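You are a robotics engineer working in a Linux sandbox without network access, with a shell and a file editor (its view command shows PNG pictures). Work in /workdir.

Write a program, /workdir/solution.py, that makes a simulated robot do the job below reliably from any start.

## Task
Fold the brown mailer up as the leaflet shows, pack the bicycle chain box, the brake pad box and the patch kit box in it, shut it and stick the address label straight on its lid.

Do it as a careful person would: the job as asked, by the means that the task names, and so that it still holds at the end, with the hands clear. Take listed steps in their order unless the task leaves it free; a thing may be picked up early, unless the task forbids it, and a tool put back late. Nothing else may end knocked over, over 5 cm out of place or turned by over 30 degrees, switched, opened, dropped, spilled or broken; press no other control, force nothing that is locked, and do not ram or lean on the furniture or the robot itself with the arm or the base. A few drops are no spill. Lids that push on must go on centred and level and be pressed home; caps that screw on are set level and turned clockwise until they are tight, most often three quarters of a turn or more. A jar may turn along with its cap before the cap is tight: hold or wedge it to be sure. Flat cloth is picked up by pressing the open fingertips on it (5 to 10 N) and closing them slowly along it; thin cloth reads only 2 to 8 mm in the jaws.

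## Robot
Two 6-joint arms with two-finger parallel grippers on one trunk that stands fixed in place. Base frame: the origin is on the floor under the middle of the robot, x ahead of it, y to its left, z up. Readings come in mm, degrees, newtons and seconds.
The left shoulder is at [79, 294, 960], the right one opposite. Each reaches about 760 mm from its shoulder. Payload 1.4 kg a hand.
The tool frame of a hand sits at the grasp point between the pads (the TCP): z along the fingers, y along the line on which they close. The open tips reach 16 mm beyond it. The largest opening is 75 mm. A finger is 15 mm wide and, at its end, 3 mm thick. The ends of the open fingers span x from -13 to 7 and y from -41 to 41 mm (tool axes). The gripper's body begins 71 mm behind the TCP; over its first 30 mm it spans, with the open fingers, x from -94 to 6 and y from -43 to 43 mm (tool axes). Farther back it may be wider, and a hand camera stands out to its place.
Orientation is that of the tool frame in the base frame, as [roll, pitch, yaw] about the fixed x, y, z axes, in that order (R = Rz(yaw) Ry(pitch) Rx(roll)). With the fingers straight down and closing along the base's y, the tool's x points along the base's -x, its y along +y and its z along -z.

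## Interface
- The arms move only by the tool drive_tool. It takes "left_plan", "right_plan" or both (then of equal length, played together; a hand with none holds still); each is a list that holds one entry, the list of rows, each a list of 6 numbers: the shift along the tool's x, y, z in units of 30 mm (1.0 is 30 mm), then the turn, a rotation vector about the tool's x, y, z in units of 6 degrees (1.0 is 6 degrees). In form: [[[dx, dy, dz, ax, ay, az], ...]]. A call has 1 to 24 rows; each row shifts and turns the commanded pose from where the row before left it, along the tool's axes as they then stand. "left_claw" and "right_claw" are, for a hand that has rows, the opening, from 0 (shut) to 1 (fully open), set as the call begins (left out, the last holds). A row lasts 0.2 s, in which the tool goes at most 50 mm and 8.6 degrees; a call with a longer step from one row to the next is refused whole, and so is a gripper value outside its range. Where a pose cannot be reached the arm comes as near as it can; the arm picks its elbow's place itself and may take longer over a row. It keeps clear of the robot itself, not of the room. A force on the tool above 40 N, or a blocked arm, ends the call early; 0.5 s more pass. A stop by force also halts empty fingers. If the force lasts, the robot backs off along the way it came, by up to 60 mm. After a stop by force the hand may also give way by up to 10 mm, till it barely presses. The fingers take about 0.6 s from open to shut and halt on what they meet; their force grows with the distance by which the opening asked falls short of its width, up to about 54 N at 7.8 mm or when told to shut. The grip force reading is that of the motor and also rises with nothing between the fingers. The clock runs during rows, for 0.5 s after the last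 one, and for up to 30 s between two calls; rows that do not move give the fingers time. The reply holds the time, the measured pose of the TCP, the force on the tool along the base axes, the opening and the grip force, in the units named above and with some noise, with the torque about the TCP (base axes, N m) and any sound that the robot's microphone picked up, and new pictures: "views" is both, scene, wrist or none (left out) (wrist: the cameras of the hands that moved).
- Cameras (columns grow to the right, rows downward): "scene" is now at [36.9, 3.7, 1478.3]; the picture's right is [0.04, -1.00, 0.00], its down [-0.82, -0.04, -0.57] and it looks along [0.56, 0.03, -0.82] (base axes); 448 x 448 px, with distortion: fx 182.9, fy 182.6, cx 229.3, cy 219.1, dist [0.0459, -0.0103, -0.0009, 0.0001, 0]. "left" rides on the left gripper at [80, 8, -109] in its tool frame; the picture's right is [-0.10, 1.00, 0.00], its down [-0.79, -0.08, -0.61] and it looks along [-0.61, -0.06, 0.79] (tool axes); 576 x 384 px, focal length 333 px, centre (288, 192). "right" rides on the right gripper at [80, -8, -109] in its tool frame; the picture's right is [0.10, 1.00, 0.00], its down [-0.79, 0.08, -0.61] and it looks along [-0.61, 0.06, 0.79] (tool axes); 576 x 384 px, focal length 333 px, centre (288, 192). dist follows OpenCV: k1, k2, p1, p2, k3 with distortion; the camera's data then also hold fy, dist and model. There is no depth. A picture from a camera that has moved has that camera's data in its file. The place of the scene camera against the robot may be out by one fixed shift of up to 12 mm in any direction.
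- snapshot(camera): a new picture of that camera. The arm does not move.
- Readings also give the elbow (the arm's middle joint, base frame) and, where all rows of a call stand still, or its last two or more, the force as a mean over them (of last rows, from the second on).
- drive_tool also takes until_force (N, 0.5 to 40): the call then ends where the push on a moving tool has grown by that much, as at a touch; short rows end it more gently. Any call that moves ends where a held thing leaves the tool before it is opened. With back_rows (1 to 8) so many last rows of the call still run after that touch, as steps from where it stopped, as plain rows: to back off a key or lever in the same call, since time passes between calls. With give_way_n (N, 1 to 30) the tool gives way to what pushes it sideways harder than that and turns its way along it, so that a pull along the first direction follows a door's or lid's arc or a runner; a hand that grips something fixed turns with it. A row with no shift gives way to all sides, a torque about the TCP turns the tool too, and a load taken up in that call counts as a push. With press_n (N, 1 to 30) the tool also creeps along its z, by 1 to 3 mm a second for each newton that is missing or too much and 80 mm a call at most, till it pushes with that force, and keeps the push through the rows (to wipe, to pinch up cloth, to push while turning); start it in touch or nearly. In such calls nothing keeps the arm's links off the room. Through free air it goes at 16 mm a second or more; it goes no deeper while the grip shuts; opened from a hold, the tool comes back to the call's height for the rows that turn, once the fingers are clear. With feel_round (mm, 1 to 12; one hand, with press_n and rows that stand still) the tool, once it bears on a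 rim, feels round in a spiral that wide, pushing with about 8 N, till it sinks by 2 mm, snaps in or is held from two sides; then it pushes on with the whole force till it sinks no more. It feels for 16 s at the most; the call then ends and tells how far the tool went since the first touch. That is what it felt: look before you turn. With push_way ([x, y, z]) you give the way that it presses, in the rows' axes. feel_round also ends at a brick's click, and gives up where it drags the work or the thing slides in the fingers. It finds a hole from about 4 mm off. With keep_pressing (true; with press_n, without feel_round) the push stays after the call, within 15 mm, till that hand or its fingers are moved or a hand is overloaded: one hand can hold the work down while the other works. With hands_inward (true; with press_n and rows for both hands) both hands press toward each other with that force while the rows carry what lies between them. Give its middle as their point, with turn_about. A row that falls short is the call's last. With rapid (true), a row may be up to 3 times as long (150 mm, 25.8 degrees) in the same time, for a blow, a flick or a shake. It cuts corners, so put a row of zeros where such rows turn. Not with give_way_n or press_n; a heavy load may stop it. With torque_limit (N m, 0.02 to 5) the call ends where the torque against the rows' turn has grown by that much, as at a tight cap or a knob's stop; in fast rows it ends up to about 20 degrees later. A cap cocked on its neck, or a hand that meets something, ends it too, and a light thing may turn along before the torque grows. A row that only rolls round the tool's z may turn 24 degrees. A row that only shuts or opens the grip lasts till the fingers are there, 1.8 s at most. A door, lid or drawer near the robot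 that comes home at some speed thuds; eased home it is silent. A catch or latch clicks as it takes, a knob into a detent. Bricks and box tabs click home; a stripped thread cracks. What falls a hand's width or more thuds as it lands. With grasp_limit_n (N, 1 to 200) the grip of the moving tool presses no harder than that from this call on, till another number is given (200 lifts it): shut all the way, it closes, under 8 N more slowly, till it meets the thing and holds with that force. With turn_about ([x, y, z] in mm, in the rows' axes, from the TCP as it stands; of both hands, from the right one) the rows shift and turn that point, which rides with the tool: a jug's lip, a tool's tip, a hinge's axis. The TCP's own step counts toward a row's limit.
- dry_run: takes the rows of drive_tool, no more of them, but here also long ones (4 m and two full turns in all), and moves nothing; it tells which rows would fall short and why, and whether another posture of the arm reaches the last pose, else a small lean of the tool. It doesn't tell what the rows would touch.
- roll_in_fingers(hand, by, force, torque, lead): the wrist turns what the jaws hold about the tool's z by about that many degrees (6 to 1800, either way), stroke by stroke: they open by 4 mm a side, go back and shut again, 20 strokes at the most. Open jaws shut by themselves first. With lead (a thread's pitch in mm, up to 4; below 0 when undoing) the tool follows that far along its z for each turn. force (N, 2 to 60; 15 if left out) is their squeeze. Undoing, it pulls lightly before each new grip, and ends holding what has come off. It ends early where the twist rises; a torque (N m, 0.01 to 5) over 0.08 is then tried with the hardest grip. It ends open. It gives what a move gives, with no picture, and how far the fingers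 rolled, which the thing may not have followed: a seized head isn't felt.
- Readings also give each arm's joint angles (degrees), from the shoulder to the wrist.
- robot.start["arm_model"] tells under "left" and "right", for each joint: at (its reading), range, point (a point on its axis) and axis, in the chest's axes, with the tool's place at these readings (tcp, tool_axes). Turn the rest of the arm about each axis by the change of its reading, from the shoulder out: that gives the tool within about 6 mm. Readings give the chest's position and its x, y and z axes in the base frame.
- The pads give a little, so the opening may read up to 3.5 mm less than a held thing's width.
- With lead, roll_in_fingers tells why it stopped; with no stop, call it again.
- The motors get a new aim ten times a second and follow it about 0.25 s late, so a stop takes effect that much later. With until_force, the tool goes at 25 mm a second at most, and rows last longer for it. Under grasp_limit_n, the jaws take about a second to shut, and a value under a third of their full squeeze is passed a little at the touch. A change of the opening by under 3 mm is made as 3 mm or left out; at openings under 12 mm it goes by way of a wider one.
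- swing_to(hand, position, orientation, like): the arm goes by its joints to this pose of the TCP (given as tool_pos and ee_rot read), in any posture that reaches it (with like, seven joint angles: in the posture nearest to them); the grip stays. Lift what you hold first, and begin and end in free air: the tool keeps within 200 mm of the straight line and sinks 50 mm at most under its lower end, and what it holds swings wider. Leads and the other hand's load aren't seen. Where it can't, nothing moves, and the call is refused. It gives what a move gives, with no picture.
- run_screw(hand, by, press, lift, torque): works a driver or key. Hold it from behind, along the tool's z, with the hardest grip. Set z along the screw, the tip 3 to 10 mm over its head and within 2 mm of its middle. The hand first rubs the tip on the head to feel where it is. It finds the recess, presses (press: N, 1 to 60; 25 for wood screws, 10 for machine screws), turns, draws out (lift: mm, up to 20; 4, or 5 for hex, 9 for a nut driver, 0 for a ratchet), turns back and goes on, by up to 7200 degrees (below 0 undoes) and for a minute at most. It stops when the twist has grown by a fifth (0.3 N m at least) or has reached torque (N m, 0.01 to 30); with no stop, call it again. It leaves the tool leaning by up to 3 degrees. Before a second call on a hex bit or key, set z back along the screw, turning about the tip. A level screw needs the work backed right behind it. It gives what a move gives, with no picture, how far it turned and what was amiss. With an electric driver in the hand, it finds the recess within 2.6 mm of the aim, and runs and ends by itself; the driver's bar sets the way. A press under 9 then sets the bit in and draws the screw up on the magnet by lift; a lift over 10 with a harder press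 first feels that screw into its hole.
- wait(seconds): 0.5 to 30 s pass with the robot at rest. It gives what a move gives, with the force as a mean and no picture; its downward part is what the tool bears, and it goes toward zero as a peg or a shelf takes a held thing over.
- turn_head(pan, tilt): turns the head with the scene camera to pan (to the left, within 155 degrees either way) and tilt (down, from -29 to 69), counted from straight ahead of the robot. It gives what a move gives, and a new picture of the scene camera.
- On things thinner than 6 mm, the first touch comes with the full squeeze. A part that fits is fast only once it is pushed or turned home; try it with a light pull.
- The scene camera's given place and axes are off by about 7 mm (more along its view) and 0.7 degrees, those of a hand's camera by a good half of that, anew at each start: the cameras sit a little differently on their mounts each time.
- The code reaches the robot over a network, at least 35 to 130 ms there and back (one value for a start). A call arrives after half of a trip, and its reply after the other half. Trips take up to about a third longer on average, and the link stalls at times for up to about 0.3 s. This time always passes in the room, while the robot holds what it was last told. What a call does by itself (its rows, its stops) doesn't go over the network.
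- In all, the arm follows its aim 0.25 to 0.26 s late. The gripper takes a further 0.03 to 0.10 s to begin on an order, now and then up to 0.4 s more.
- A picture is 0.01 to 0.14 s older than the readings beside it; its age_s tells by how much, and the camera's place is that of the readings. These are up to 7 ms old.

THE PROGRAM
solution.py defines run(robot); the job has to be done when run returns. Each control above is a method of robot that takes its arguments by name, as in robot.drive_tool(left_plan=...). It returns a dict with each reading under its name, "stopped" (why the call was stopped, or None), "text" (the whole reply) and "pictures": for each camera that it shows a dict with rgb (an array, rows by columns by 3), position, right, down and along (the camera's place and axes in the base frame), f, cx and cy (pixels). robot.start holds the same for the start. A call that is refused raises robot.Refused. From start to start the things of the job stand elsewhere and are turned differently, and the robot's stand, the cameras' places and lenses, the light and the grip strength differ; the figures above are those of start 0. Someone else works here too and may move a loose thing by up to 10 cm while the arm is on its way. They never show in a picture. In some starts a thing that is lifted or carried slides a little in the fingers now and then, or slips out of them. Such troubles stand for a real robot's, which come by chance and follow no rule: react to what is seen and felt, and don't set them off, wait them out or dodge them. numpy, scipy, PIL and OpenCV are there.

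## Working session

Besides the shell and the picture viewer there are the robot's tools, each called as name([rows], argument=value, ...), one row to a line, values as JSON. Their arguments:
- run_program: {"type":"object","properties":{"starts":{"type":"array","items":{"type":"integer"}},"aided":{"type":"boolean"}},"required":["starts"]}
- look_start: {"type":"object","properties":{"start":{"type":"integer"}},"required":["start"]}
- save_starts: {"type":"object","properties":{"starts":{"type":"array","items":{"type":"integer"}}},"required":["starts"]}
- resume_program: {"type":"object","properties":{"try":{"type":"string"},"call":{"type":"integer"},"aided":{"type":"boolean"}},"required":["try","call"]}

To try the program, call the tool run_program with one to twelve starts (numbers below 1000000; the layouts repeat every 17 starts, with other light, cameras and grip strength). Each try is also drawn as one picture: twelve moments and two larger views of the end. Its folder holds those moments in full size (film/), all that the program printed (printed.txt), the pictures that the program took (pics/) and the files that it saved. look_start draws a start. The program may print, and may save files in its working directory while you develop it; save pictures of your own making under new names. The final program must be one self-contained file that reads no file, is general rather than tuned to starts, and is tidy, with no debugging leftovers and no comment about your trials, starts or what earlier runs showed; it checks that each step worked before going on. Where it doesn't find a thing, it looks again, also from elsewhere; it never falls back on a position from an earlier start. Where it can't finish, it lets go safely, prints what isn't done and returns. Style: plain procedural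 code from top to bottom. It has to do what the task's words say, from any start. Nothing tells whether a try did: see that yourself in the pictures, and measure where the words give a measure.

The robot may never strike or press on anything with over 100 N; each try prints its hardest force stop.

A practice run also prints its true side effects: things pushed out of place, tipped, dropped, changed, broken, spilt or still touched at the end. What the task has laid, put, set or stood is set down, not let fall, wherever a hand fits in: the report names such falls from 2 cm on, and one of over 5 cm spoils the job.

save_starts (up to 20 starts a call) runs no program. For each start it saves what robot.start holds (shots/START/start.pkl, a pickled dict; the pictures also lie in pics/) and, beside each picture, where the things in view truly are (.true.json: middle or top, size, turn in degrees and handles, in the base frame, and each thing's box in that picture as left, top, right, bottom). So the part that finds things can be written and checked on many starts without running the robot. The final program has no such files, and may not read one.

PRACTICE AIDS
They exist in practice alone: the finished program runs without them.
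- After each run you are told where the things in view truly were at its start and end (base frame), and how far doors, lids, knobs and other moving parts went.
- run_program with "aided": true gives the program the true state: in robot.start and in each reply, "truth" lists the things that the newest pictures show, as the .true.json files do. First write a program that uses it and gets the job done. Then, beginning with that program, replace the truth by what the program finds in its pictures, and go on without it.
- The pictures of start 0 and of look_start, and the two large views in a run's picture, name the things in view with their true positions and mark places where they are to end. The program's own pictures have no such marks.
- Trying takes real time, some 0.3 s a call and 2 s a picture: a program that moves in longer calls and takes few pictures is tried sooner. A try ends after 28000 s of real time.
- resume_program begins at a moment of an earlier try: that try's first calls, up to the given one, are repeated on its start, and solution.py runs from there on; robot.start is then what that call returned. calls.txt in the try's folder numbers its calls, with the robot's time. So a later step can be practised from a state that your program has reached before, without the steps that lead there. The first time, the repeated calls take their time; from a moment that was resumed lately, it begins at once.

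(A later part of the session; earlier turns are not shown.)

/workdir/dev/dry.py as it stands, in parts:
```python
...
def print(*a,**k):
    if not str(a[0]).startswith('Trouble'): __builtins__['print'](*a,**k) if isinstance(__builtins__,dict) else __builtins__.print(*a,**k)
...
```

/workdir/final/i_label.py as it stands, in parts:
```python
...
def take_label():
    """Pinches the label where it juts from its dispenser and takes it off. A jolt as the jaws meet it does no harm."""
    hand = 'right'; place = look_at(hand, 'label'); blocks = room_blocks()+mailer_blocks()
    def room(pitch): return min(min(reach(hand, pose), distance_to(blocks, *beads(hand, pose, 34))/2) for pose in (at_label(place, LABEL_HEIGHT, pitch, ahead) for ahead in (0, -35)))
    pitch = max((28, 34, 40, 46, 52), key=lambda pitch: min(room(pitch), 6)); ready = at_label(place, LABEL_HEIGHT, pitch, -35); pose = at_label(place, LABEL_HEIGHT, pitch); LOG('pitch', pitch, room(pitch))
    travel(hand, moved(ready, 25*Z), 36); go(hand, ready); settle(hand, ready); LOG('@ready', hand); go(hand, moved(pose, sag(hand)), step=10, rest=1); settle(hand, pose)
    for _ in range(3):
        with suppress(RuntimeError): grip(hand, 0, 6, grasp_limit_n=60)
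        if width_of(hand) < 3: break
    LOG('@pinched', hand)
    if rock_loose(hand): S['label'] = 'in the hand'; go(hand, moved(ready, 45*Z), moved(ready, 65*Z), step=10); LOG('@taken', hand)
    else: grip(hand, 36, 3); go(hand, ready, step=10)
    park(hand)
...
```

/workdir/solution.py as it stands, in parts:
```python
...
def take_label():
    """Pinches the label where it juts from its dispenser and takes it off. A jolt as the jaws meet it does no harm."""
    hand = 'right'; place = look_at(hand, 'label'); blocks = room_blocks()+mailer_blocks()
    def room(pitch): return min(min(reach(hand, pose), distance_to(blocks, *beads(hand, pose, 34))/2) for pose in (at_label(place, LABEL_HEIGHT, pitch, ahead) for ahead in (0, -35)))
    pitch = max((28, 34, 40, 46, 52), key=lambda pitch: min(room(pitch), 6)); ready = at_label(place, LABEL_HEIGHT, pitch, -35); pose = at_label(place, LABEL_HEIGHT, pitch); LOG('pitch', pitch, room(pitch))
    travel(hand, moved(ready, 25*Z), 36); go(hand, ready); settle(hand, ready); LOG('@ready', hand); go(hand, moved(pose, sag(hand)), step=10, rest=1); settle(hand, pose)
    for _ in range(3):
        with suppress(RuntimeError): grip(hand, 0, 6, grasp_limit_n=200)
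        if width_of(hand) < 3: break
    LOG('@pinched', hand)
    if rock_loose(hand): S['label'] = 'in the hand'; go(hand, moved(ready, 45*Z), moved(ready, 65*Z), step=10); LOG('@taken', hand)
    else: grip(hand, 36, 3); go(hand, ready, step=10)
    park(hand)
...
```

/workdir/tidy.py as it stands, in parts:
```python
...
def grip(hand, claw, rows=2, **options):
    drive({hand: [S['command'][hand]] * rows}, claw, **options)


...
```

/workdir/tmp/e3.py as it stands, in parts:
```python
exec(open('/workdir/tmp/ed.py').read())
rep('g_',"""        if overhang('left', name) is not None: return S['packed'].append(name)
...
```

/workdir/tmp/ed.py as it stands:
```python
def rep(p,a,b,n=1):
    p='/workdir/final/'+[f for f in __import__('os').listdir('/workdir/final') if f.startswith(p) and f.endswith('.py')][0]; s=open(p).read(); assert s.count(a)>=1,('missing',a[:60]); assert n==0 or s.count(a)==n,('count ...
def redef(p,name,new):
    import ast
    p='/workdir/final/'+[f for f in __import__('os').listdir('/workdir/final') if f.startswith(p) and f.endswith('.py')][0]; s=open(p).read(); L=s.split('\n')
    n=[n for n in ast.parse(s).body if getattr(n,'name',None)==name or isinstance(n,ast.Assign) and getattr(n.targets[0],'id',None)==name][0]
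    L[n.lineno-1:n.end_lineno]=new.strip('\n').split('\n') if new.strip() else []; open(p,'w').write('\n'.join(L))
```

run_program(starts=[817,621,821,827,832], aided=true)

```text
start 817: the program ran to its end; ended at 125 s after 84 calls; force stops 0; side effects: post label is still touched; picture: runs/110_start817/film.png
truly, at the start (base frame, mm): brown mailer middle [370.0, -9.0, 751.0], turned -98.0 degrees; bicycle chain box middle [367.0, 281.0, 760.0], turned -141.0 degrees; brown mailer inside top [374.0, -10.0, 753.0], turned -98.0 degrees; brake pad box middle [512.0, 241.0, 759.0], turned -166.0 degrees; patch kit box middle [328.0, -309.0, 760.0], turned 170.0 degrees; address label middle [419.0, -367.0, 826.0], turned -91.0 degrees; brown mailer right inner wall middle [345.0, -185.0, 751.0], turned to -0.0 degrees (shut 90.0, open 0.0); brown mailer right wall top middle [349.0, -155.0, 751.0], turned to -0.0 degrees (shut 90.0, open 0.0); brown mailer right front ear middle [281.0, -104.0, 751.0], turned to -0.0 degrees (shut 90.0, open 0.0); brown mailer left front ear middle [311.0, 106.0, 751.0], turned to -0.0 degrees (shut 90.0, open 0.0); brown mailer right outer wall middle [353.0, -124.0, 751.0], turned to -0.0 degrees (shut 90.0, open 0.0); brown mailer front wall middle [294.0, 1.0, 751.0], turned to 0.0 degrees (shut 90.0, open 0.0); brown mailer left outer wall middle [386.0, 105.0, 751.0], turned to -0.0 degrees (shut 90.0, open 0.0); brown mailer right back ear middle [429.0, -125.0, 751.0], turned to 0.0 degrees (shut 90.0, open 0.0); brown mailer left wall top middle [391.0, 136.0, 751.0], turned to -0.0 degrees (shut 90.0, open 0.0); brown mailer left inner wall middle [395.0, 166.0, 751.0], turned to -0.0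 degrees (shut 90.0, open 0.0)
truly, at the end (base frame, mm): brown mailer middle [370.0, -9.0, 751.0], turned -98.0 degrees; bicycle chain box middle [367.0, 281.0, 760.0], turned -141.0 degrees; brown mailer inside top [374.0, -10.0, 753.0], turned -98.0 degrees; brake pad box middle [512.0, 241.0, 759.0], turned -166.0 degrees; patch kit box middle [328.0, -309.0, 760.0], turned 170.0 degrees; address label middle [237.0, -295.0, 927.0], turned -150.0 degrees; brown mailer right inner wall middle [345.0, -185.0, 751.0], turned to -0.0 degrees (shut 90.0, open 0.0); brown mailer right wall top middle [349.0, -155.0, 751.0], turned to -0.0 degrees (shut 90.0, open 0.0); brown mailer right front ear middle [281.0, -104.0, 751.0], turned to -0.0 degrees (shut 90.0, open 0.0); brown mailer left front ear middle [311.0, 106.0, 751.0], turned to -0.0 degrees (shut 90.0, open 0.0); brown mailer right outer wall middle [353.0, -124.0, 751.0], turned to -0.0 degrees (shut 90.0, open 0.0); brown mailer left inner wall middle [395.0, 166.0, 751.0], turned to -0.0 degrees (shut 90.0, open 0.0); label feeder middle [468.0, -370.0, 787.0], turned -90.0 degrees; brown mailer left wall top middle [391.0, 136.0, 751.0], turned to -0.0 degrees (shut 90.0, open 0.0); brown mailer left outer wall middle [386.0, 105.0, 751.0], turned to -0.0 degrees (shut 90.0, open 0.0); brown mailer right back ear middle [429.0, -125.0, 751.0], turned to 0.0 degrees (shut 90.0, open 0.0)
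truly, parts that move: brown mailer right inner wall turns from 90 (shut) to 0 (open) degrees: -0 at the start, -0 to -0 on the way, -0 at the end; brown mailer right wall top turns from 90 (shut) to 0 (open) degrees: -0 at the start, -0 to -0 on the way, -0 at the end; brown mailer right front ear turns from 90 (shut) to 0 (open) degrees: -0 at the start, -0 to -0 on the way, -0 at the end; brown mailer left front ear turns from 90 (shut) to 0 (open) degrees: -0 at the start, -0 to -0 on the way, -0 at the end; brown mailer right outer wall turns from 90 (shut) to 0 (open) degrees: -0 at the start, -0 to -0 on the way, -0 at the end; brown mailer front wall turns from 90 (shut) to 0 (open) degrees: 0 at the start, 0 to 0 on the way, 0 at the end; brown mailer left outer wall turns from 90 (shut) to 0 (open) degrees: -0 at the start, -0 to -0 on the way, -0 at the end; brown mailer right back ear turns from 90 (shut) to 0 (open) degrees: 0 at the start, 0 to 0 on the way, 0 at the end

start 621: the program ran to its end; ended at 152 s after 88 calls; force stops 0; side effects: post label is still touched; picture: runs/110_start621/film.png
truly, at the start (base frame, mm): brown mailer middle [490.0, 159.0, 751.0], turned -114.0 degrees; bicycle chain box middle [536.0, 423.0, 760.0], turned 92.0 degrees; brown mailer inside top [494.0, 157.0, 753.0], turned -114.0 degrees; brake pad box middle [377.0, 361.0, 759.0], turned -174.0 degrees; patch kit box middle [438.0, -170.0, 760.0], turned -178.0 degrees; address label middle [536.0, -156.0, 826.0], turned -124.0 degrees; brown mailer right inner wall middle [418.0, -3.0, 751.0], turned to -0.0 degrees (shut 90.0, open 0.0); brown mailer right front ear middle [378.0, 93.0, 751.0], turned to -0.0 degrees (shut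 90.0, open 0.0); brown mailer right wall top middle [430.0, 25.0, 751.0], turned to -0.0 degrees (shut 90.0, open 0.0); brown mailer right outer wall middle [443.0, 53.0, 751.0], turned to -0.0 degrees (shut 90.0, open 0.0); brown mailer front wall middle [421.0, 190.0, 751.0], turned to 0.0 degrees (shut 90.0, open 0.0); brown mailer left front ear middle [465.0, 286.0, 751.0], turned to -0.0 degrees (shut 90.0, open 0.0); brown mailer right back ear middle [515.0, 31.0, 751.0], turned to 0.0 degrees (shut 90.0, open 0.0); brown mailer left outer wall middle [538.0, 264.0, 751.0], turned to -0.0 degrees (shut 90.0, open 0.0); brown mailer left wall top middle [550.0, 293.0, 751.0], turned to -0.0 degrees (shut 90.0, open 0.0); brown mailer right lid wing middle [589.0, 8.0, 751.0], turned to 0.0 degrees (shut 90.0, open 0.0)
truly, at the end (base frame, mm): brown mailer middle [490.0, 159.0, 751.0], turned -114.0 degrees; bicycle chain box middle [536.0, 423.0, 760.0], turned 92.0 degrees; brown mailer inside top [494.0, 157.0, 753.0], turned -114.0 degrees; brake pad box middle [377.0, 361.0, 759.0], turned -174.0 degrees; patch kit box middle [438.0, -170.0, 760.0], turned -178.0 degrees; address label middle [226.0, -299.0, 928.0], turned -150.0 degrees; brown mailer front wall middle [421.0, 190.0, 751.0], turned to 0.0 degrees (shut 90.0, open 0.0); brown mailer left front ear middle [465.0, 286.0, 751.0], turned to -0.0 degrees (shut 90.0, open 0.0); brown mailer right front ear middle [378.0, 93.0, 751.0], turned to -0.0 degrees (shut 90.0, open 0.0); brown mailer left outer wall middle [538.0, 264.0, 751.0], turned to -0.0 degrees (shut 90.0, open 0.0); brown mailer left wall top middle [550.0, 293.0, 751.0], turned to -0.0 degrees (shut 90.0, open 0.0); brown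 mailer right outer wall middle [443.0, 53.0, 751.0], turned to -0.0 degrees (shut 90.0, open 0.0); brown mailer left inner wall middle [563.0, 320.0, 751.0], turned to -0.0 degrees (shut 90.0, open 0.0); brown mailer right wall top middle [430.0, 25.0, 751.0], turned to -0.0 degrees (shut 90.0, open 0.0); brown mailer right inner wall middle [418.0, -3.0, 751.0], turned to -0.0 degrees (shut 90.0, open 0.0); label feeder middle [583.0, -187.0, 787.0], turned -124.0 degrees
truly, parts that move: brown mailer right inner wall turns from 90 (shut) to 0 (open) degrees: -0 at the start, -0 to -0 on the way, -0 at the end; brown mailer right front ear turns from 90 (shut) to 0 (open) degrees: -0 at the start, -0 to -0 on the way, -0 at the end; brown mailer right wall top turns from 90 (shut) to 0 (open) degrees: -0 at the start, -0 to -0 on the way, -0 at the end; brown mailer right outer wall turns from 90 (shut) to 0 (open) degrees: -0 at the start, -0 to -0 on the way, -0 at the end; brown mailer front wall turns from 90 (shut) to 0 (open) degrees: 0 at the start, 0 to 0 on the way, 0 at the end; brown mailer left front ear turns from 90 (shut) to 0 (open) degrees: -0 at the start, -0 to -0 on the way, -0 at the end; brown mailer right back ear turns from 90 (shut) to 0 (open) degrees: 0 at the start, 0 to 0 on the way, 0 at the end; brown mailer left outer wall turns from 90 (shut) to 0 (open) degrees: -0 at the start, -0 to -0 on the way, -0 at the end

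start 821: the program ran to its end; ended at 131 s after 83 calls; force stops 0; side effects: post label is still touched; picture: runs/110_start821/film.png
truly, at the start (base frame, mm): brown mailer middle [442.0, 130.0, 751.0], turned -99.0 degrees; bicycle chain box middle [641.0, 286.0, 760.0], turned 112.0 degrees; brown mailer inside top [446.0, 129.0, 753.0], turned -99.0 degrees; brake pad box middle [359.0, 370.0, 759.0], turned -67.0 degrees; patch kit box middle [485.0, -286.0, 760.0], turned -64.0 degrees; address label middle [558.0, -169.0, 826.0], turned -76.0 degrees; brown mailer left front ear middle [384.0, 246.0, 751.0], turned to -0.0 degrees (shut 90.0, open 0.0); brown mailer front wall middle [367.0, 141.0, 751.0], turned to 0.0 degrees (shut 90.0, open 0.0); brown mailer right inner wall middle [415.0, -45.0, 751.0], turned to -0.0 degrees (shut 90.0, open 0.0); brown mailer right wall top middle [420.0, -16.0, 751.0], turned to -0.0 degrees (shut 90.0, open 0.0); brown mailer right front ear middle [352.0, 36.0, 751.0], turned to -0.0 degrees (shut 90.0, open 0.0); brown mailer left outer wall middle [460.0, 244.0, 751.0], turned to -0.0 degrees (shut 90.0, open 0.0); brown mailer right outer wall middle [424.0, 15.0, 751.0], turned to -0.0 degrees (shut 90.0, open 0.0); brown mailer left wall top middle [465.0, 275.0, 751.0], turned to -0.0 degrees (shut 90.0, open 0.0); brown mailer left inner wall middle [469.0, 304.0, 751.0], turned to -0.0 degrees (shut 90.0, open 0.0); brown mailer right back ear middle [500.0, 13.0, 751.0], turned to 0.0 degrees (shut 90.0, open 0.0)
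truly, at the end (base frame, mm): brown mailer middle [442.0, 130.0, 751.0], turned -99.0 degrees; bicycle chain box middle [641.0, 286.0, 760.0], turned 112.0 degrees; brown mailer inside top [446.0, 129.0, 753.0], turned -99.0 degrees; brake pad box middle [359.0, 370.0, 759.0], turned -67.0 degrees; patch kit box middle [485.0, -286.0, 760.0], turned -64.0 degrees; address label middle [229.0, -298.0, 924.0], turned -150.0 degrees; brown mailer left front ear middle [384.0, 246.0, 751.0], turned to -0.0 degrees (shut 90.0, open 0.0); brown mailer front wall middle [367.0, 141.0, 751.0], turned to 0.0 degrees (shut 90.0, open 0.0); brown mailer left wall top middle [465.0, 275.0, 751.0], turned to -0.0 degrees (shut 90.0, open 0.0); brown mailer left outer wall middle [460.0, 244.0, 751.0], turned to -0.0 degrees (shut 90.0, open 0.0); brown mailer left inner wall middle [469.0, 304.0, 751.0], turned to -0.0 degrees (shut 90.0, open 0.0); brown mailer right front ear middle [352.0, 36.0, 751.0], turned to -0.0 degrees (shut 90.0, open 0.0); brown mailer left back ear middle [533.0, 223.0, 751.0], turned to 0.0 degrees (shut 90.0, open 0.0); brown mailer right inner wall middle [415.0, -45.0, 751.0], turned to -0.0 degrees (shut 90.0, open 0.0); brown mailer right wall top middle [420.0, -16.0, 751.0], turned to -0.0 degrees (shut 90.0, open 0.0); brown mailer back wall middle [518.0, 118.0, 751.0], turned to -0.0 degrees (shut 90.0, open 0.0)
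truly, parts that move: brown mailer left front ear turns from 90 (shut) to 0 (open) degrees: -0 at the start, -0 to -0 on the way, -0 at the end; brown mailer front wall turns from 90 (shut) to 0 (open) degrees: 0 at the start, 0 to 0 on the way, 0 at the end; brown mailer right inner wall turns from 90 (shut) to 0 (open) degrees: -0 at the start, -0 to -0 on the way, -0 at the end; brown mailer right wall top turns from 90 (shut) to 0 (open) degrees: -0 at the start, -0 to -0 on the way, -0 at the end; brown mailer right front ear turns from 90 (shut) to 0 (open) degrees: -0 at the start, -0 to -0 on the way, -0 at the end; brown mailer left outer wall turns from 90 (shut) to 0 (open) degrees: -0 at the start, -0 to -0 on the way, -0 at the end; brown mailer right outer wall turns from 90 (shut) to 0 (open) degrees: -0 at the start, -0 to -0 on the way, -0 at the end; brown mailer left wall top turns from 90 (shut) to 0 (open) degrees: -0 at the start, -0 to -0 on the way, -0 at the end

start 827: the program ran to its end; ended at 170 s after 106 calls; force stops 0; side effects: post label is still touched; picture: runs/110_start827/film.png
truly, at the start (base frame, mm): brown mailer middle [390.0, 61.0, 751.0], turned -80.0 degrees; bicycle chain box middle [605.0, 243.0, 760.0], turned 168.0 degrees; brown mailer inside top [394.0, 62.0, 753.0], turned -80.0 degrees; brake pad box middle [434.0, 372.0, 759.0], turned 129.0 degrees; patch kit box middle [333.0, -180.0, 760.0], turned 99.0 degrees; address label middle [600.0, -177.0, 826.0], turned -57.0 degrees; brown mailer left inner wall middle [359.0, 235.0, 751.0], turned to -0.0 degrees (shut 90.0, open 0.0); brown mailer left wall top middle [364.0, 206.0, 751.0], turned to -0.0 degrees (shut 90.0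, open 0.0); brown mailer left outer wall middle [370.0, 176.0, 751.0], turned to -0.0 degrees (shut 90.0, open 0.0); brown mailer left front ear middle [298.0, 153.0, 751.0], turned to -0.0 degrees (shut 90.0, open 0.0); brown mailer left back ear middle [445.0, 179.0, 751.0], turned to 0.0 degrees (shut 90.0, open 0.0); brown mailer right front ear middle [335.0, -56.0, 751.0], turned to -0.0 degrees (shut 90.0, open 0.0); brown mailer front wall middle [315.0, 48.0, 751.0], turned to 0.0 degrees (shut 90.0, open 0.0); brown mailer left lid wing middle [522.0, 184.0, 751.0], turned to 0.0 degrees (shut 90.0, open 0.0); brown mailer back wall middle [466.0, 75.0, 751.0], turned to -0.0 degrees (shut 90.0, open 0.0); brown mailer right outer wall middle [411.0, -53.0, 751.0], turned to -0.0 degrees (shut 90.0, open 0.0)
truly, at the end (base frame, mm): brown mailer middle [390.0, 61.0, 751.0], turned -80.0 degrees; bicycle chain box middle [605.0, 243.0, 760.0], turned 168.0 degrees; brown mailer inside top [394.0, 62.0, 753.0], turned -80.0 degrees; brake pad box middle [434.0, 372.0, 759.0], turned 129.0 degrees; patch kit box middle [334.0, -180.0, 760.0], turned 99.0 degrees; address label middle [225.0, -298.0, 923.0], turned -151.0 degrees; brown mailer left inner wall middle [359.0, 235.0, 751.0], turned to -0.0 degrees (shut 90.0, open 0.0); brown mailer left front ear middle [298.0, 153.0, 751.0], turned to -0.0 degrees (shut 90.0, open 0.0); brown mailer left wall top middle [364.0, 206.0, 751.0], turned to -0.0 degrees (shut 90.0, open 0.0); brown mailer left outer wall middle [370.0, 176.0, 751.0], turned to -0.0 degrees (shut 90.0, open 0.0); brown mailer left back ear middle [445.0, 179.0, 751.0], turned to 0.0 degrees (shut 90.0, open 0.0); brown mailer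 right front ear middle [335.0, -56.0, 751.0], turned to -0.0 degrees (shut 90.0, open 0.0); brown mailer front wall middle [315.0, 48.0, 751.0], turned to 0.0 degrees (shut 90.0, open 0.0); brown mailer right inner wall middle [422.0, -113.0, 751.0], turned to -0.0 degrees (shut 90.0, open 0.0); brown mailer right wall top middle [416.0, -83.0, 751.0], turned to -0.0 degrees (shut 90.0, open 0.0); brown mailer right outer wall middle [411.0, -53.0, 751.0], turned to -0.0 degrees (shut 90.0, open 0.0)
truly, parts that move: brown mailer left inner wall turns from 90 (shut) to 0 (open) degrees: -0 at the start, -0 to -0 on the way, -0 at the end; brown mailer left wall top turns from 90 (shut) to 0 (open) degrees: -0 at the start, -0 to -0 on the way, -0 at the end; brown mailer left outer wall turns from 90 (shut) to 0 (open) degrees: -0 at the start, -0 to -0 on the way, -0 at the end; brown mailer left front ear turns from 90 (shut) to 0 (open) degrees: -0 at the start, -0 to -0 on the way, -0 at the end; brown mailer left back ear turns from 90 (shut) to 0 (open) degrees: 0 at the start, 0 to 0 on the way, 0 at the end; brown mailer right front ear turns from 90 (shut) to 0 (open) degrees: -0 at the start, -0 to -0 on the way, -0 at the end; brown mailer front wall turns from 90 (shut) to 0 (open) degrees: 0 at the start, 0 to 0 on the way, 0 at the end; brown mailer left lid wing turns from 90 (shut) to 0 (open) degrees: 0 at the start, 0 to 0 on the way, 0 at the end

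start 832: the program ran to its end; ended at 170 s after 109 calls; force stops 0; side effects: post label is still touched; picture: runs/110_start832/film.png
truly, at the start (base frame, mm): brown mailer middle [437.0, 65.0, 751.0], turned -80.0 degrees; bicycle chain box middle [420.0, 349.0, 760.0], turned 0.0 degrees; brown mailer inside top [441.0, 66.0, 753.0], turned -80.0 degrees; brake pad box middle [551.0, 368.0, 759.0], turned -85.0 degrees; patch kit box middle [367.0, -165.0, 760.0], turned -62.0 degrees; address label middle [537.0, -157.0, 826.0], turned -111.0 degrees; brown mailer left front ear middle [345.0, 157.0, 751.0], turned to -0.0 degrees (shut 90.0, open 0.0); brown mailer left inner wall middle [407.0, 239.0, 751.0], turned to -0.0 degrees (shut 90.0, open 0.0); brown mailer left wall top middle [412.0, 210.0, 751.0], turned to -0.0 degrees (shut 90.0, open 0.0); brown mailer left outer wall middle [418.0, 179.0, 751.0], turned to -0.0 degrees (shut 90.0, open 0.0); brown mailer left back ear middle [493.0, 182.0, 751.0], turned to 0.0 degrees (shut 90.0, open 0.0); brown mailer front wall middle [362.0, 52.0, 751.0], turned to 0.0 degrees (shut 90.0, open 0.0); brown mailer back wall middle [512.0, 78.0, 751.0], turned to -0.0 degrees (shut 90.0, open 0.0); brown mailer left lid wing middle [570.0, 186.0, 751.0], turned to 0.0 degrees (shut 90.0, open 0.0); brown mailer right front ear middle [380.0, -52.0, 751.0], turned to -0.0 degrees (shut 90.0, open 0.0); brown mailer lid middle [586.0, 90.0, 751.0], turned to -0.0 degrees (shut 90.0, open 0.0)
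truly, at the end (base frame, mm): brown mailer middle [437.0, 65.0, 751.0], turned -80.0 degrees; bicycle chain box middle [420.0, 349.0, 760.0], turned 0.0 degrees; brown mailer inside top [441.0, 66.0, 753.0], turned -80.0 degrees; brake pad box middle [551.0, 368.0, 759.0], turned -85.0 degrees; patch kit box middle [366.0, -165.0, 760.0], turned -62.0 degrees; address label middle [235.0, -302.0, 930.0], turned -150.0 degrees; brown mailer left front ear middle [345.0, 157.0, 751.0], turned to -0.0 degrees (shut 90.0, open 0.0); brown mailer left inner wall middle [407.0, 239.0, 751.0], turned to -0.0 degrees (shut 90.0, open 0.0); brown mailer left wall top middle [412.0, 210.0, 751.0], turned to -0.0 degrees (shut 90.0, open 0.0); brown mailer left outer wall middle [418.0, 179.0, 751.0], turned to -0.0 degrees (shut 90.0, open 0.0); brown mailer front wall middle [362.0, 52.0, 751.0], turned to 0.0 degrees (shut 90.0, open 0.0); brown mailer left back ear middle [493.0, 182.0, 751.0], turned to 0.0 degrees (shut 90.0, open 0.0); brown mailer right front ear middle [380.0, -52.0, 751.0], turned to -0.0 degrees (shut 90.0, open 0.0); brown mailer right inner wall middle [466.0, -109.0, 751.0], turned to -0.0 degrees (shut 90.0, open 0.0); brown mailer right wall top middle [461.0, -80.0, 751.0], turned to -0.0 degrees (shut 90.0, open 0.0); brown mailer right outer wall middle [456.0, -49.0, 751.0], turned to -0.0 degrees (shut 90.0, open 0.0)
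truly, parts that move: brown mailer left front ear turns from 90 (shut) to 0 (open) degrees: -0 at the start, -0 to -0 on the way, -0 at the end; brown mailer left inner wall turns from 90 (shut) to 0 (open) degrees: -0 at the start, -0 to -0 on the way, -0 at the end; brown mailer left wall top turns from 90 (shut) to 0 (open) degrees: -0 at the start, -0 to -0 on the way, -0 at the end; brown mailer left outer wall turns from 90 (shut) to 0 (open) degrees: -0 at the start, -0 to -0 on the way, -0 at the end; brown mailer left back ear turns from 90 (shut) to 0 (open) degrees: 0 at the start, 0 to 0 on the way, 0 at the end; brown mailer front wall turns from 90 (shut) to 0 (open) degrees: 0 at the start, 0 to 0 on the way, 0 at the end; brown mailer back wall turns from 90 (shut) to 0 (open) degrees: -0 at the start, -0 to -0 on the way, -0 at the end; brown mailer left lid wing turns from 90 (shut) to 0 (open) degrees: 0 at the start, 0 to 0 on the way, 0 at the end
```

```bash
cd /workdir; cat tmp/dry.txt; for d in runs/110_start*; do echo $(basename $d); grep -E "pinch |back|label at|TROUBLE|CRASH|!!" $d/out.txt | cut -c1-150; grep "@@rock" $d/out.txt | tail -2 | cut -d' ' -f4- | tr '\n' '|'; echo; done
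```

```text
== 1 calls 584
== 11 calls 572
110_start621
65 pinch 56.0 0.30 1.9 
88 label at in the hand [226.0 -299.0 928.0] 
[200. 169. 146.] [ 0. -1. 1.] w0 1.6 96.2 94.4 |[258. 158. 105.] [-1. 0. -0.] w0 0 27.8 25.4 |
110_start817
67 pinch 56.2 0.20 1.9 
84 label at in the hand [237.0 -295.0 927.0] 
[330. 95. 91.] [0. 1. 1.] w0 1.2 29.2 38.0 |[360. 102. 101.] [ 0. 1. -1.] w0 0 28.4 27.0 |
110_start821
65 pinch 51.8 0.00 2.0 
83 label at in the hand [229.0 -298.0 924.0] 
[312. 160. 110.] [-1. 2. 0.] w0 -1.2 42.3 63.7 |[285. 158. 111.] [ 0. 0. -1.] w0 0 36.4 38.2 |
110_start827
75 back [ 334.1 -177.8 -78.9] [ 335.3 -178.6 -80.1] 
88 pinch 58.9 0.00 2.0 
106 label at in the hand [225.0 -298.0 923.0] 
[311. 170. 144.] [1. 0. 1.] w0 -1.2 78.3 103.4 |[289. 161. 118.] [-0. 1. -2.] w0 0 45.8 44.0 |
110_start832
75 back [ 367.7 -166.3 -60.8] [ 367. -166.5 -61.9] 
91 pinch 53.0 0.30 2.1 
109 label at in the hand [235.0 -302.0 930.0] 
[253. 29. 101.] [ 1. 0. -0.] w0 -1.2 36.4 42.4 |[228. 50. 99.] [-1. 0. 0.] w0 0 21.7 25.6 |
```

```bash
cd /workdir; cat > tmp/e4.py <<'EOF'
exec(open('/workdir/tmp/ed.py').read())
rep('i_',"with suppress(RuntimeError): grip(hand, 0, 6, grasp_limit_n=200)","with suppress(RuntimeError): grip(hand, 0, 6, grasp_limit_n=60)")
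EOF
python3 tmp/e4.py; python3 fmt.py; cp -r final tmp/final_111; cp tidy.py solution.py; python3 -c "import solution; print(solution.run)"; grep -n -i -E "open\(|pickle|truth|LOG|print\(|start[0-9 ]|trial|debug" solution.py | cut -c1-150
```

```text
tidy.py 3002 lines 124950 bytes; longest 120
<function run at 0x7fa511a2c680>
306:                shade=np.log(total))
428:            trials = [place + sign * step * way for way in (X, Y, 0.4 * Z) for sign in (-1, 1)]
429:            scores = [likeness(views, trial, angles, False) for trial in trials]
433:            place = trials[np.argmax(scores)]
442:        trials = [angles[name]] + [a for a in angles[name] + offsets if low <= a <= high]
444:                  for a in trials]
445:        angles[name] = trials[np.argmax(scores)]
507:        blobs = cv2.connectedComponents(cv2.morphologyEx((window < (light + dark) / 2).astype(np.uint8), cv2.MORPH_OPEN,
570:        trials = place + np.stack(np.meshgrid(shifts, shifts, turns), -1).reshape(-1, 3)
571:        R = Rotation.from_euler('z', trials[:, 2:], degrees=True).as_matrix().transpose(0, 2, 1)
572:        rim = points @ R + (trials * [1, 1, 0])[:, None]
579:        best = trials[scores.argmax()]
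580:        weights = np.exp((scores - scores.max()) / 0.02) * (abs(trials - best) <= [2 * step, 2 * step, 10]).all(1)
581:        place = weights @ trials / weights.sum()
925:    start = aim_of(hand)
1103:            slopes[20 + 6 * i:26 + 6 * i, PARTS[view['camera']].start + j] = (
1194:    part = slice(PARTS[hand].start + 6, PARTS[hand].start + 12)
1246:            trials = [angles] + [{**angles, hand + ' outer': outer, hand + ' top': top, hand + ' inner': inner}
1248:            angles = max(trials, key=lambda trial: likeness(views, place, trial) + 3 * (trial is angles))
1278:    searched = [search_folds(views, *start, expected, names, (4, 2, 1)) for start in starts[:1 + len(starts) // 4]]
1504:    start = S['place']
1516:        place = start + change * share
1551:    S['place'] = start + change / 1.12
1661:    start = S['place']
1665:        S['place'] = start + (places[0] - start) * min(1, 1.6 * share)
1969:    start = under(72 if first < 10 else 50, first)
2191:def footprint(name, place):
2227:    outline = footprint(name, S['things'].pop(name))
2261:    shift = max(ways, key=lambda shift: min(12, distance_to(room, footprint(name, place + shift) - Z * 8)))
2283:        outline = footprint(name, place)
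2578:    trials = [{**angles, 'lid': lean + 90 - angles['back'] + a, 'tuck': tuck + b} for a in (-8, -4, 0, 4)
2580:    best = max(trials, key=lambda trial: likeness([view], S['place'], trial))
2980:            print('Trouble while ' + what + ':', trouble)
2997:        print('Stopping:', trouble)
3001:        print('The hands could not be moved clear:', trouble)
3002:    print('Not done: ' + '; '.join(unfinished()) if unfinished() else 'The mailer is packed, shut and labelled.')
```

run_program(starts=[920,922,926,928,930,919,929,924,925,927,923,933], aided=false)

```text
start 920: the program ran to its end; ended at 1662 s after 949 calls; force stops 0; side effects: none; picture: runs/111_start920/film.png
truly, at the start (base frame, mm): brown mailer middle [465.0, -18.0, 751.0], turned -94.0 degrees; bicycle chain box middle [426.0, 272.0, 760.0], turned 103.0 degrees; brown mailer inside top [469.0, -19.0, 753.0], turned -94.0 degrees; brake pad box middle [596.0, 279.0, 759.0], turned 172.0 degrees; patch kit box middle [453.0, -437.0, 760.0], turned 0.0 degrees; address label middle [599.0, -314.0, 826.0], turned -80.0 degrees; brown mailer left front ear middle [398.0, 93.0, 751.0], turned to -0.0 degrees (shut 90.0, open 0.0); brown mailer right front ear middle [382.0, -118.0, 751.0], turned to -0.0 degrees (shut 90.0, open 0.0); brown mailer front wall middle [389.0, -13.0, 751.0], turned to 0.0 degrees (shut 90.0, open 0.0); brown mailer left wall top middle [476.0, 128.0, 751.0], turned to -0.0 degrees (shut 90.0, open 0.0); brown mailer left outer wall middle [474.0, 97.0, 751.0], turned to -0.0 degrees (shut 90.0, open 0.0); brown mailer left inner wall middle [478.0, 158.0, 751.0], turned to -0.0 degrees (shut 90.0, open 0.0); brown mailer right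 outer wall middle [456.0, -134.0, 751.0], turned to -0.0 degrees (shut 90.0, open 0.0); brown mailer right wall top middle [454.0, -165.0, 751.0], turned to -0.0 degrees (shut 90.0, open 0.0); brown mailer right inner wall middle [452.0, -195.0, 751.0], turned to -0.0 degrees (shut 90.0, open 0.0); brown mailer left back ear middle [548.0, 82.0, 751.0], turned to 0.0 degrees (shut 90.0, open 0.0)
truly, at the end (base frame, mm): address label middle [421.0, 17.0, 806.0], turned -100.0 degrees; brown mailer left wall top middle [435.0, 121.0, 806.0], turned to 93.9 degrees (shut 90.0, open 0.0); brown mailer left outer wall middle [435.0, 124.0, 779.0], turned to 89.5 degrees (shut 90.0, open 0.0); brown mailer left inner wall middle [434.0, 117.0, 779.0], turned to 85.3 degrees (shut 90.0, open 0.0); brown mailer right wall top middle [406.0, -47.0, 807.0], turned to 85.8 degrees (shut 90.0, open 0.0); brown mailer front wall middle [372.0, 45.0, 779.0], turned to 89.1 degrees (shut 90.0, open 0.0); brown mailer tuck flap middle [375.0, 45.0, 778.0], turned to 88.0 degrees (shut 90.0, open 0.0); brown mailer right outer wall middle [406.0, -50.0, 779.0], turned to 89.5 degrees (shut 90.0, open 0.0); brown mailer right inner wall middle [407.0, -43.0, 780.0], turned to 93.4 degrees (shut 90.0, open 0.0); brown mailer lid middle [421.0, 37.0, 804.0], turned to 91.5 degrees (shut 90.0, open 0.0); brown mailer back wall middle [468.0, 29.0, 779.0], turned to 91.3 degrees (shut 90.0, open 0.0); label feeder middle [650.0, -306.0, 787.0], turned -80.0 degrees
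truly, parts that move: brown mailer left front ear turns from 90 (shut) to 0 (open) degrees: -0 at the start, -19.9 to 139.4 on the way, 89.4 at the end; brown mailer right front ear turns from 90 (shut) to 0 (open) degrees: -0 at the start, -19.9 to 137.9 on the way, 89.4 at the end; brown mailer front wall turns from 90 (shut) to 0 (open) degrees: 0 at the start, -11.4 to 145.3 on the way, 89.1 at the end; brown mailer left wall top turns from 90 (shut) to 0 (open) degrees: -0 at the start, -0 to 99.4 on the way, 93.9 at the end; brown mailer left outer wall turns from 90 (shut) to 0 (open) degrees: -0 at the start, -0 to 90.5 on the way, 89.5 at the end; brown mailer left inner wall turns from 90 (shut) to 0 (open) degrees: -0 at the start, -0 to 109.1 on the way, 85.3 at the end; brown mailer right outer wall turns from 90 (shut) to 0 (open) degrees: -0 at the start, -0 to 90.9 on the way, 89.5 at the end; brown mailer right wall top turns from 90 (shut) to 0 (open) degrees: -0 at the start, -0 to 99.3 on the way, 85.8 at the end
Trouble while packing the bicycle chain box: the arm was stopped: stopped in row 3 (left hand): the held thing left the tool; the commanded pose is now the measured one
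The mailer is packed, shut and labelled.

start 922: the program ran to its end; ended at 1679 s after 985 calls; force stops 1, the hardest at 40 N; side effects: none; picture: runs/111_start922/film.png
truly, at the start (base frame, mm): brown mailer middle [482.0, -6.0, 751.0], turned -100.0 degrees; bicycle chain box middle [457.0, 357.0, 760.0], turned -156.0 degrees; brown mailer inside top [486.0, -6.0, 753.0], turned -100.0 degrees; brake pad box middle [651.0, 264.0, 759.0], turned 140.0 degrees; patch kit box middle [435.0, -379.0, 760.0], turned -4.0 degrees; address label middle [579.0, -228.0, 826.0], turned -112.0 degrees; brown mailer right front ear middle [389.0, -97.0, 751.0], turned to -0.0 degrees (shut 90.0, open 0.0); brown mailer right wall top middle [456.0, -150.0, 751.0], turned to -0.0 degrees (shut 90.0, open 0.0); brown mailer right outer wall middle [461.0, -120.0, 751.0], turned to -0.0 degrees (shut 90.0, open 0.0); brown mailer right inner wall middle [450.0, -180.0, 751.0], turned to -0.0 degrees (shut 90.0, open 0.0); brown mailer front wall middle [407.0, 8.0, 751.0], turned to 0.0 degrees (shut 90.0, open 0.0); brown mailer left front ear middle [427.0, 112.0, 751.0], turned to -0.0 degrees (shut 90.0, open 0.0); brown mailer right back ear middle [537.0, -124.0, 751.0], turned to 0.0 degrees (shut 90.0, open 0.0); brown mailer left outer wall middle [503.0, 108.0, 751.0], turned to -0.0 degrees (shut 90.0, open 0.0); brown mailer left wall top middle [508.0, 139.0, 751.0], turned to -0.0 degrees (shut 90.0, open 0.0); brown mailer left inner wall middle [514.0, 168.0, 751.0], turned to -0.0 degrees (shut 90.0, open 0.0)
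truly, at the end (base frame, mm): address label middle [400.0, 50.0, 806.0], turned -95.0 degrees; brown mailer left wall top middle [410.0, 154.0, 806.0], turned to 94.1 degrees (shut 90.0, open 0.0); brown mailer left outer wall middle [410.0, 157.0, 779.0], turned to 89.5 degrees (shut 90.0, open 0.0); brown mailer left inner wall middle [410.0, 150.0, 779.0], turned to 85.2 degrees (shut 90.0, open 0.0); brown mailer front wall middle [353.0, 74.0, 779.0], turned to 89.1 degrees (shut 90.0, open 0.0); brown mailer tuck flap middle [356.0, 73.0, 778.0], turned to 88.0 degrees (shut 90.0, open 0.0); brown mailer lid middle [402.0, 69.0, 804.0], turned to 91.5 degrees (shut 90.0, open 0.0); brown mailer right wall top middle [394.0, -16.0, 807.0], turned to 84.0 degrees (shut 90.0, open 0.0); brown mailer back wall middle [450.0, 64.0, 779.0], turned to 91.3 degrees (shut 90.0, open 0.0); brown mailer right outer wall middle [393.0, -19.0, 779.0], turned to 89.5 degrees (shut 90.0, open 0.0); brown mailer right inner wall middle [394.0, -12.0, 780.0], turned to 95.2 degrees (shut 90.0, open 0.0); label feeder middle [627.0, -248.0, 787.0], turned -111.0 degrees
truly, parts that move: brown mailer right front ear turns from 90 (shut) to 0 (open) degrees: -0 at the start, -27.8 to 138.5 on the way, 89.4 at the end; brown mailer right wall top turns from 90 (shut) to 0 (open) degrees: -0 at the start, -0 to 85.2 on the way, 84 at the end; brown mailer right outer wall turns from 90 (shut) to 0 (open) degrees: -0 at the start, -0 to 90.9 on the way, 89.5 at the end; brown mailer right inner wall turns from 90 (shut) to 0 (open) degrees: -0 at the start, -0.1 to 109.6 on the way, 95.2 at the end; brown mailer front wall turns from 90 (shut) to 0 (open) degrees: 0 at the start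, -0.3 to 148.2 on the way, 89.1 at the end; brown mailer left front ear turns from 90 (shut) to 0 (open) degrees: -0 at the start, -27.8 to 135.8 on the way, 89.4 at the end; brown mailer right back ear turns from 90 (shut) to 0 (open) degrees: 0 at the start, -5 to 147.8 on the way, 89.4 at the end; brown mailer left outer wall turns from 90 (shut) to 0 (open) degrees: -0 at the start, -0 to 90.5 on the way, 89.5 at the end
Trouble while folding the right side wall: the arm was stopped: stopped in row 4 (right hand): the force on the tool passed its limit at 40 N (the readings are from after the stop); the commanded pose is now the measured one
The mailer is packed, shut and labelled.

start 926: the program ran to its end; ended at 1506 s after 899 calls; force stops 0; side effects: none; picture: runs/111_start926/film.png
truly, at the start (base frame, mm): brown mailer middle [466.0, 161.0, 751.0], turned -124.0 degrees; bicycle chain box middle [405.0, 350.0, 760.0], turned 107.0 degrees; brown mailer inside top [469.0, 158.0, 753.0], turned -124.0 degrees; brake pad box middle [566.0, 394.0, 759.0], turned 160.0 degrees; patch kit box middle [435.0, -244.0, 760.0], turned 12.0 degrees; address label middle [553.0, -142.0, 826.0], turned -93.0 degrees; brown mailer front wall middle [403.0, 203.0, 751.0], turned to 0.0 degrees (shut 90.0, open 0.0); brown mailer right inner wall middle [367.0, 14.0, 751.0], turned to -0.0 degrees (shut 90.0, open 0.0); brown mailer right front ear middle [344.0, 115.0, 751.0], turned to -0.0 degrees (shut 90.0, open 0.0); brown mailer right wall top middle [384.0, 39.0, 751.0], turned to -0.0 degrees (shut 90.0, open 0.0); brown mailer left front ear middle [463.0, 291.0, 751.0], turned to -0.0 degrees (shut 90.0, open 0.0); brown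 mailer right outer wall middle [401.0, 65.0, 751.0], turned to -0.0 degrees (shut 90.0, open 0.0); brown mailer right back ear middle [469.0, 31.0, 751.0], turned to 0.0 degrees (shut 90.0, open 0.0); brown mailer left outer wall middle [531.0, 257.0, 751.0], turned to -0.0 degrees (shut 90.0, open 0.0); brown mailer left wall top middle [548.0, 282.0, 751.0], turned to -0.0 degrees (shut 90.0, open 0.0); brown mailer back wall middle [529.0, 118.0, 751.0], turned to -0.0 degrees (shut 90.0, open 0.0)
truly, at the end (base frame, mm): address label middle [393.0, 74.0, 806.0], turned -97.0 degrees; brown mailer left wall top middle [403.0, 180.0, 806.0], turned to 94.1 degrees (shut 90.0, open 0.0); brown mailer left outer wall middle [404.0, 184.0, 779.0], turned to 89.5 degrees (shut 90.0, open 0.0); brown mailer left inner wall middle [403.0, 176.0, 779.0], turned to 85.1 degrees (shut 90.0, open 0.0); brown mailer front wall middle [345.0, 101.0, 779.0], turned to 89.1 degrees (shut 90.0, open 0.0); brown mailer tuck flap middle [348.0, 101.0, 778.0], turned to 88.0 degrees (shut 90.0, open 0.0); brown mailer lid middle [394.0, 96.0, 804.0], turned to 91.5 degrees (shut 90.0, open 0.0); brown mailer back wall middle [442.0, 90.0, 779.0], turned to 91.3 degrees (shut 90.0, open 0.0); brown mailer right wall top middle [384.0, 11.0, 807.0], turned to 85.2 degrees (shut 90.0, open 0.0); brown mailer right inner wall middle [385.0, 15.0, 780.0], turned to 94.0 degrees (shut 90.0, open 0.0); brown mailer right outer wall middle [384.0, 8.0, 779.0], turned to 89.5 degrees (shut 90.0, open 0.0)
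truly, parts that move: brown mailer front wall turns from 90 (shut) to 0 (open) degrees: 0 at the start, -0.1 to 147.6 on the way, 89.1 at the end; brown mailer right inner wall turns from 90 (shut) to 0 (open) degrees: -0 at the start, -0.1 to 108.6 on the way, 94 at the end; brown mailer right front ear turns from 90 (shut) to 0 (open) degrees: -0 at the start, -26 to 136.2 on the way, 89.4 at the end; brown mailer right wall top turns from 90 (shut) to 0 (open) degrees: -0 at the start, -0 to 99.1 on the way, 85.2 at the end; brown mailer left front ear turns from 90 (shut) to 0 (open) degrees: -0 at the start, -26 to 138.1 on the way, 89.4 at the end; brown mailer right outer wall turns from 90 (shut) to 0 (open) degrees: -0 at the start, -0 to 90.6 on the way, 89.5 at the end; brown mailer right back ear turns from 90 (shut) to 0 (open) degrees: 0 at the start, -4.4 to 141.9 on the way, 89.4 at the end; brown mailer left outer wall turns from 90 (shut) to 0 (open) degrees: -0 at the start, -0 to 90.4 on the way, 89.5 at the end
The mailer is packed, shut and labelled.

start 928: the program ran to its end; ended at 1831 s after 1115 calls; force stops 1, the hardest at 40 N; side effects: none; picture: runs/111_start928/film.png
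truly, at the start (base frame, mm): brown mailer middle [461.0, 36.0, 751.0], turned -112.0 degrees; bicycle chain box middle [598.0, 227.0, 760.0], turned -74.0 degrees; brown mailer inside top [465.0, 34.0, 753.0], turned -112.0 degrees; brake pad box middle [435.0, 343.0, 759.0], turned 155.0 degrees; patch kit box middle [403.0, -285.0, 760.0], turned 75.0 degrees; address label middle [525.0, -355.0, 826.0], turned -92.0 degrees; brown mailer front wall middle [391.0, 65.0, 751.0], turned to 0.0 degrees (shut 90.0, open 0.0); brown mailer left front ear middle [432.0, 163.0, 751.0], turned to -0.0 degrees (shut 90.0, open 0.0); brown mailer right front ear middle [352.0, -34.0, 751.0], turned to -0.0 degrees (shut 90.0, open 0.0); brown mailer left outer wall middle [505.0, 143.0, 751.0], turned to -0.0 degrees (shut 90.0, open 0.0); brown mailer left wall top middle [517.0, 172.0, 751.0], turned to -0.0 degrees (shut 90.0, open 0.0); brown mailer right outer wall middle [418.0, -71.0, 751.0], turned to -0.0 degrees (shut 90.0, open 0.0); brown mailer left inner wall middle [528.0, 200.0, 751.0], turned to -0.0 degrees (shut 90.0, open 0.0); brown mailer right wall top middle [406.0, -100.0, 751.0], turned to -0.0 degrees (shut 90.0, open 0.0); brown mailer back wall middle [532.0, 7.0, 751.0], turned to -0.0 degrees (shut 90.0, open 0.0); brown mailer left back ear middle [571.0, 106.0, 751.0], turned to 0.0 degrees (shut 90.0, open 0.0)
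truly, at the end (base frame, mm): address label middle [411.0, 29.0, 806.0], turned -92.0 degrees; brown mailer left wall top middle [414.0, 135.0, 806.0], turned to 94.0 degrees (shut 90.0, open 0.0); brown mailer left outer wall middle [414.0, 139.0, 779.0], turned to 89.5 degrees (shut 90.0, open 0.0); brown mailer left inner wall middle [413.0, 132.0, 779.0], turned to 85.3 degrees (shut 90.0, open 0.0); brown mailer front wall middle [360.0, 53.0, 779.0], turned to 89.1 degrees (shut 90.0, open 0.0); brown mailer tuck flap middle [363.0, 53.0, 778.0], turned to 88.0 degrees (shut 90.0, open 0.0); brown mailer lid middle [409.0, 50.0, 804.0], turned to 91.5 degrees (shut 90.0, open 0.0); brown mailer right wall top middle [404.0, -35.0, 807.0], turned to 86.0 degrees (shut 90.0, open 0.0); brown mailer right outer wall middle [404.0, -38.0, 779.0], turned to 89.5 degrees (shut 90.0, open 0.0); brown mailer right inner wall middle [405.0, -31.0, 780.0], turned to 93.2 degrees (shut 90.0, open 0.0); brown mailer back wall middle [457.0, 48.0, 779.0], turned to 91.3 degrees (shut 90.0, open 0.0); label feeder middle [577.0, -357.0, 787.0], turned -91.0 degrees
truly, parts that move: brown mailer front wall turns from 90 (shut) to 0 (open) degrees: 0 at the start, -0.4 to 148 on the way, 89.1 at the end; brown mailer left front ear turns from 90 (shut) to 0 (open) degrees: -0 at the start, -27.5 to 138.9 on the way, 89.4 at the end; brown mailer right front ear turns from 90 (shut) to 0 (open) degrees: -0 at the start, -27.5 to 138.2 on the way, 89.4 at the end; brown mailer left outer wall turns from 90 (shut) to 0 (open) degrees: -0 at the start, -0 to 90.5 on the way, 89.5 at the end; brown mailer left wall top turns from 90 (shut) to 0 (open) degrees: -0 at the start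, -1.7 to 98.9 on the way, 94 at the end; brown mailer right outer wall turns from 90 (shut) to 0 (open) degrees: -0 at the start, -0 to 90.7 on the way, 89.5 at the end; brown mailer left inner wall turns from 90 (shut) to 0 (open) degrees: -0 at the start, -0 to 109.9 on the way, 85.3 at the end; brown mailer right wall top turns from 90 (shut) to 0 (open) degrees: -0 at the start, -0 to 99.3 on the way, 86 at the end
Trouble while folding the right side wall: the arm was stopped: stopped in row 3 (left hand): the force on the tool passed its limit at 40 N (the readings are from after the stop); the commanded pose is now the measured one
Trouble while packing the bicycle chain box: the arm was stopped: stopped in row 6 (left hand): the held thing left the tool; the commanded pose is now the measured one
The mailer is packed, shut and labelled.

start 930: the program ran to its end; ended at 1587 s after 937 calls; force stops 0; side effects: none; picture: runs/111_start930/film.png
truly, at the start (base frame, mm): brown mailer middle [404.0, 88.0, 751.0], turned -74.0 degrees; bicycle chain box middle [394.0, 456.0, 760.0], turned -21.0 degrees; brown mailer inside top [408.0, 89.0, 753.0], turned -74.0 degrees; brake pad box middle [646.0, 288.0, 759.0], turned -110.0 degrees; patch kit box middle [405.0, -228.0, 760.0], turned 27.0 degrees; address label middle [615.0, -127.0, 826.0], turned -114.0 degrees; brown mailer left inner wall middle [355.0, 258.0, 751.0], turned to -0.0 degrees (shut 90.0, open 0.0); brown mailer left wall top middle [363.0, 229.0, 751.0], turned to -0.0 degrees (shut 90.0, open 0.0); brown mailer left front ear middle [302.0, 169.0, 751.0], turned to -0.0 degrees (shut 90.0, open 0.0); brown mailer left outer wall middle [372.0, 199.0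, 751.0], turned to -0.0 degrees (shut 90.0, open 0.0); brown mailer left back ear middle [447.0, 211.0, 751.0], turned to 0.0 degrees (shut 90.0, open 0.0); brown mailer front wall middle [331.0, 67.0, 751.0], turned to 0.0 degrees (shut 90.0, open 0.0); brown mailer left lid wing middle [523.0, 223.0, 751.0], turned to 0.0 degrees (shut 90.0, open 0.0); brown mailer back wall middle [478.0, 109.0, 751.0], turned to -0.0 degrees (shut 90.0, open 0.0); brown mailer lid middle [549.0, 130.0, 751.0], turned to -0.0 degrees (shut 90.0, open 0.0); brown mailer right front ear middle [361.0, -35.0, 751.0], turned to -0.0 degrees (shut 90.0, open 0.0)
truly, at the end (base frame, mm): address label middle [408.0, 28.0, 806.0], turned -97.0 degrees; brown mailer left wall top middle [416.0, 132.0, 806.0], turned to 93.5 degrees (shut 90.0, open 0.0); brown mailer left outer wall middle [416.0, 135.0, 779.0], turned to 89.5 degrees (shut 90.0, open 0.0); brown mailer left inner wall middle [415.0, 128.0, 779.0], turned to 85.7 degrees (shut 90.0, open 0.0); brown mailer front wall middle [357.0, 53.0, 779.0], turned to 89.1 degrees (shut 90.0, open 0.0); brown mailer tuck flap middle [360.0, 52.0, 778.0], turned to 88.0 degrees (shut 90.0, open 0.0); brown mailer right wall top middle [397.0, -37.0, 807.0], turned to 84.9 degrees (shut 90.0, open 0.0); brown mailer lid middle [406.0, 47.0, 804.0], turned to 91.5 degrees (shut 90.0, open 0.0); brown mailer right outer wall middle [396.0, -41.0, 779.0], turned to 89.5 degrees (shut 90.0, open 0.0); brown mailer right inner wall middle [397.0, -34.0, 780.0], turned to 94.3 degrees (shut 90.0, open 0.0); brown mailer back wall middle [454.0, 42.0, 779.0], turned to 91.3 degrees (shut 90.0, open 0.0)
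truly, parts that move: brown mailer left inner wall turns from 90 (shut) to 0 (open) degrees: -0 at the start, -0 to 108.5 on the way, 85.7 at the end; brown mailer left wall top turns from 90 (shut) to 0 (open) degrees: -0 at the start, -0 to 99 on the way, 93.5 at the end; brown mailer left front ear turns from 90 (shut) to 0 (open) degrees: -0 at the start, -32.8 to 138.2 on the way, 89.4 at the end; brown mailer left outer wall turns from 90 (shut) to 0 (open) degrees: -0 at the start, -0 to 90.5 on the way, 89.5 at the end; brown mailer left back ear turns from 90 (shut) to 0 (open) degrees: 0 at the start, -17.9 to 145.1 on the way, 89.4 at the end; brown mailer front wall turns from 90 (shut) to 0 (open) degrees: 0 at the start, -0.2 to 149.8 on the way, 89.1 at the end; brown mailer left lid wing turns from 90 (shut) to 0 (open) degrees: 0 at the start, -5.3 to 165.7 on the way, 92.9 at the end; brown mailer back wall turns from 90 (shut) to 0 (open) degrees: -0 at the start, -0 to 143.4 on the way, 91.3 at the end
The mailer is packed, shut and labelled.

start 919: the program ran to its end; ended at 1821 s after 1045 calls; force stops 0; side effects: none; picture: runs/111_start919/film.png
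truly, at the start (base frame, mm): brown mailer middle [370.0, -9.0, 751.0], turned -98.0 degrees; bicycle chain box middle [367.0, 281.0, 760.0], turned -141.0 degrees; brown mailer inside top [374.0, -10.0, 753.0], turned -98.0 degrees; brake pad box middle [512.0, 241.0, 759.0], turned -166.0 degrees; patch kit box middle [328.0, -309.0, 760.0], turned 170.0 degrees; address label middle [419.0, -367.0, 826.0], turned -91.0 degrees; brown mailer right outer wall middle [353.0, -124.0, 751.0], turned to -0.0 degrees (shut 90.0, open 0.0); brown mailer right front ear middle [281.0, -104.0, 751.0], turned to -0.0 degrees (shut 90.0, open 0.0); brown mailer right wall top middle [349.0, -155.0, 751.0], turned to -0.0 degrees (shut 90.0, open 0.0); brown mailer right inner wall middle [345.0, -185.0, 751.0], turned to -0.0 degrees (shut 90.0, open 0.0); brown mailer right back ear middle [429.0, -125.0, 751.0], turned to 0.0 degrees (shut 90.0, open 0.0); brown mailer front wall middle [294.0, 1.0, 751.0], turned to 0.0 degrees (shut 90.0, open 0.0); brown mailer left front ear middle [311.0, 106.0, 751.0], turned to -0.0 degrees (shut 90.0, open 0.0); brown mailer left outer wall middle [386.0, 105.0, 751.0], turned to -0.0 degrees (shut 90.0, open 0.0); brown mailer left wall top middle [391.0, 136.0, 751.0], turned to -0.0 degrees (shut 90.0, open 0.0); brown mailer left inner wall middle [395.0, 166.0, 751.0], turned to -0.0 degrees (shut 90.0, open 0.0)
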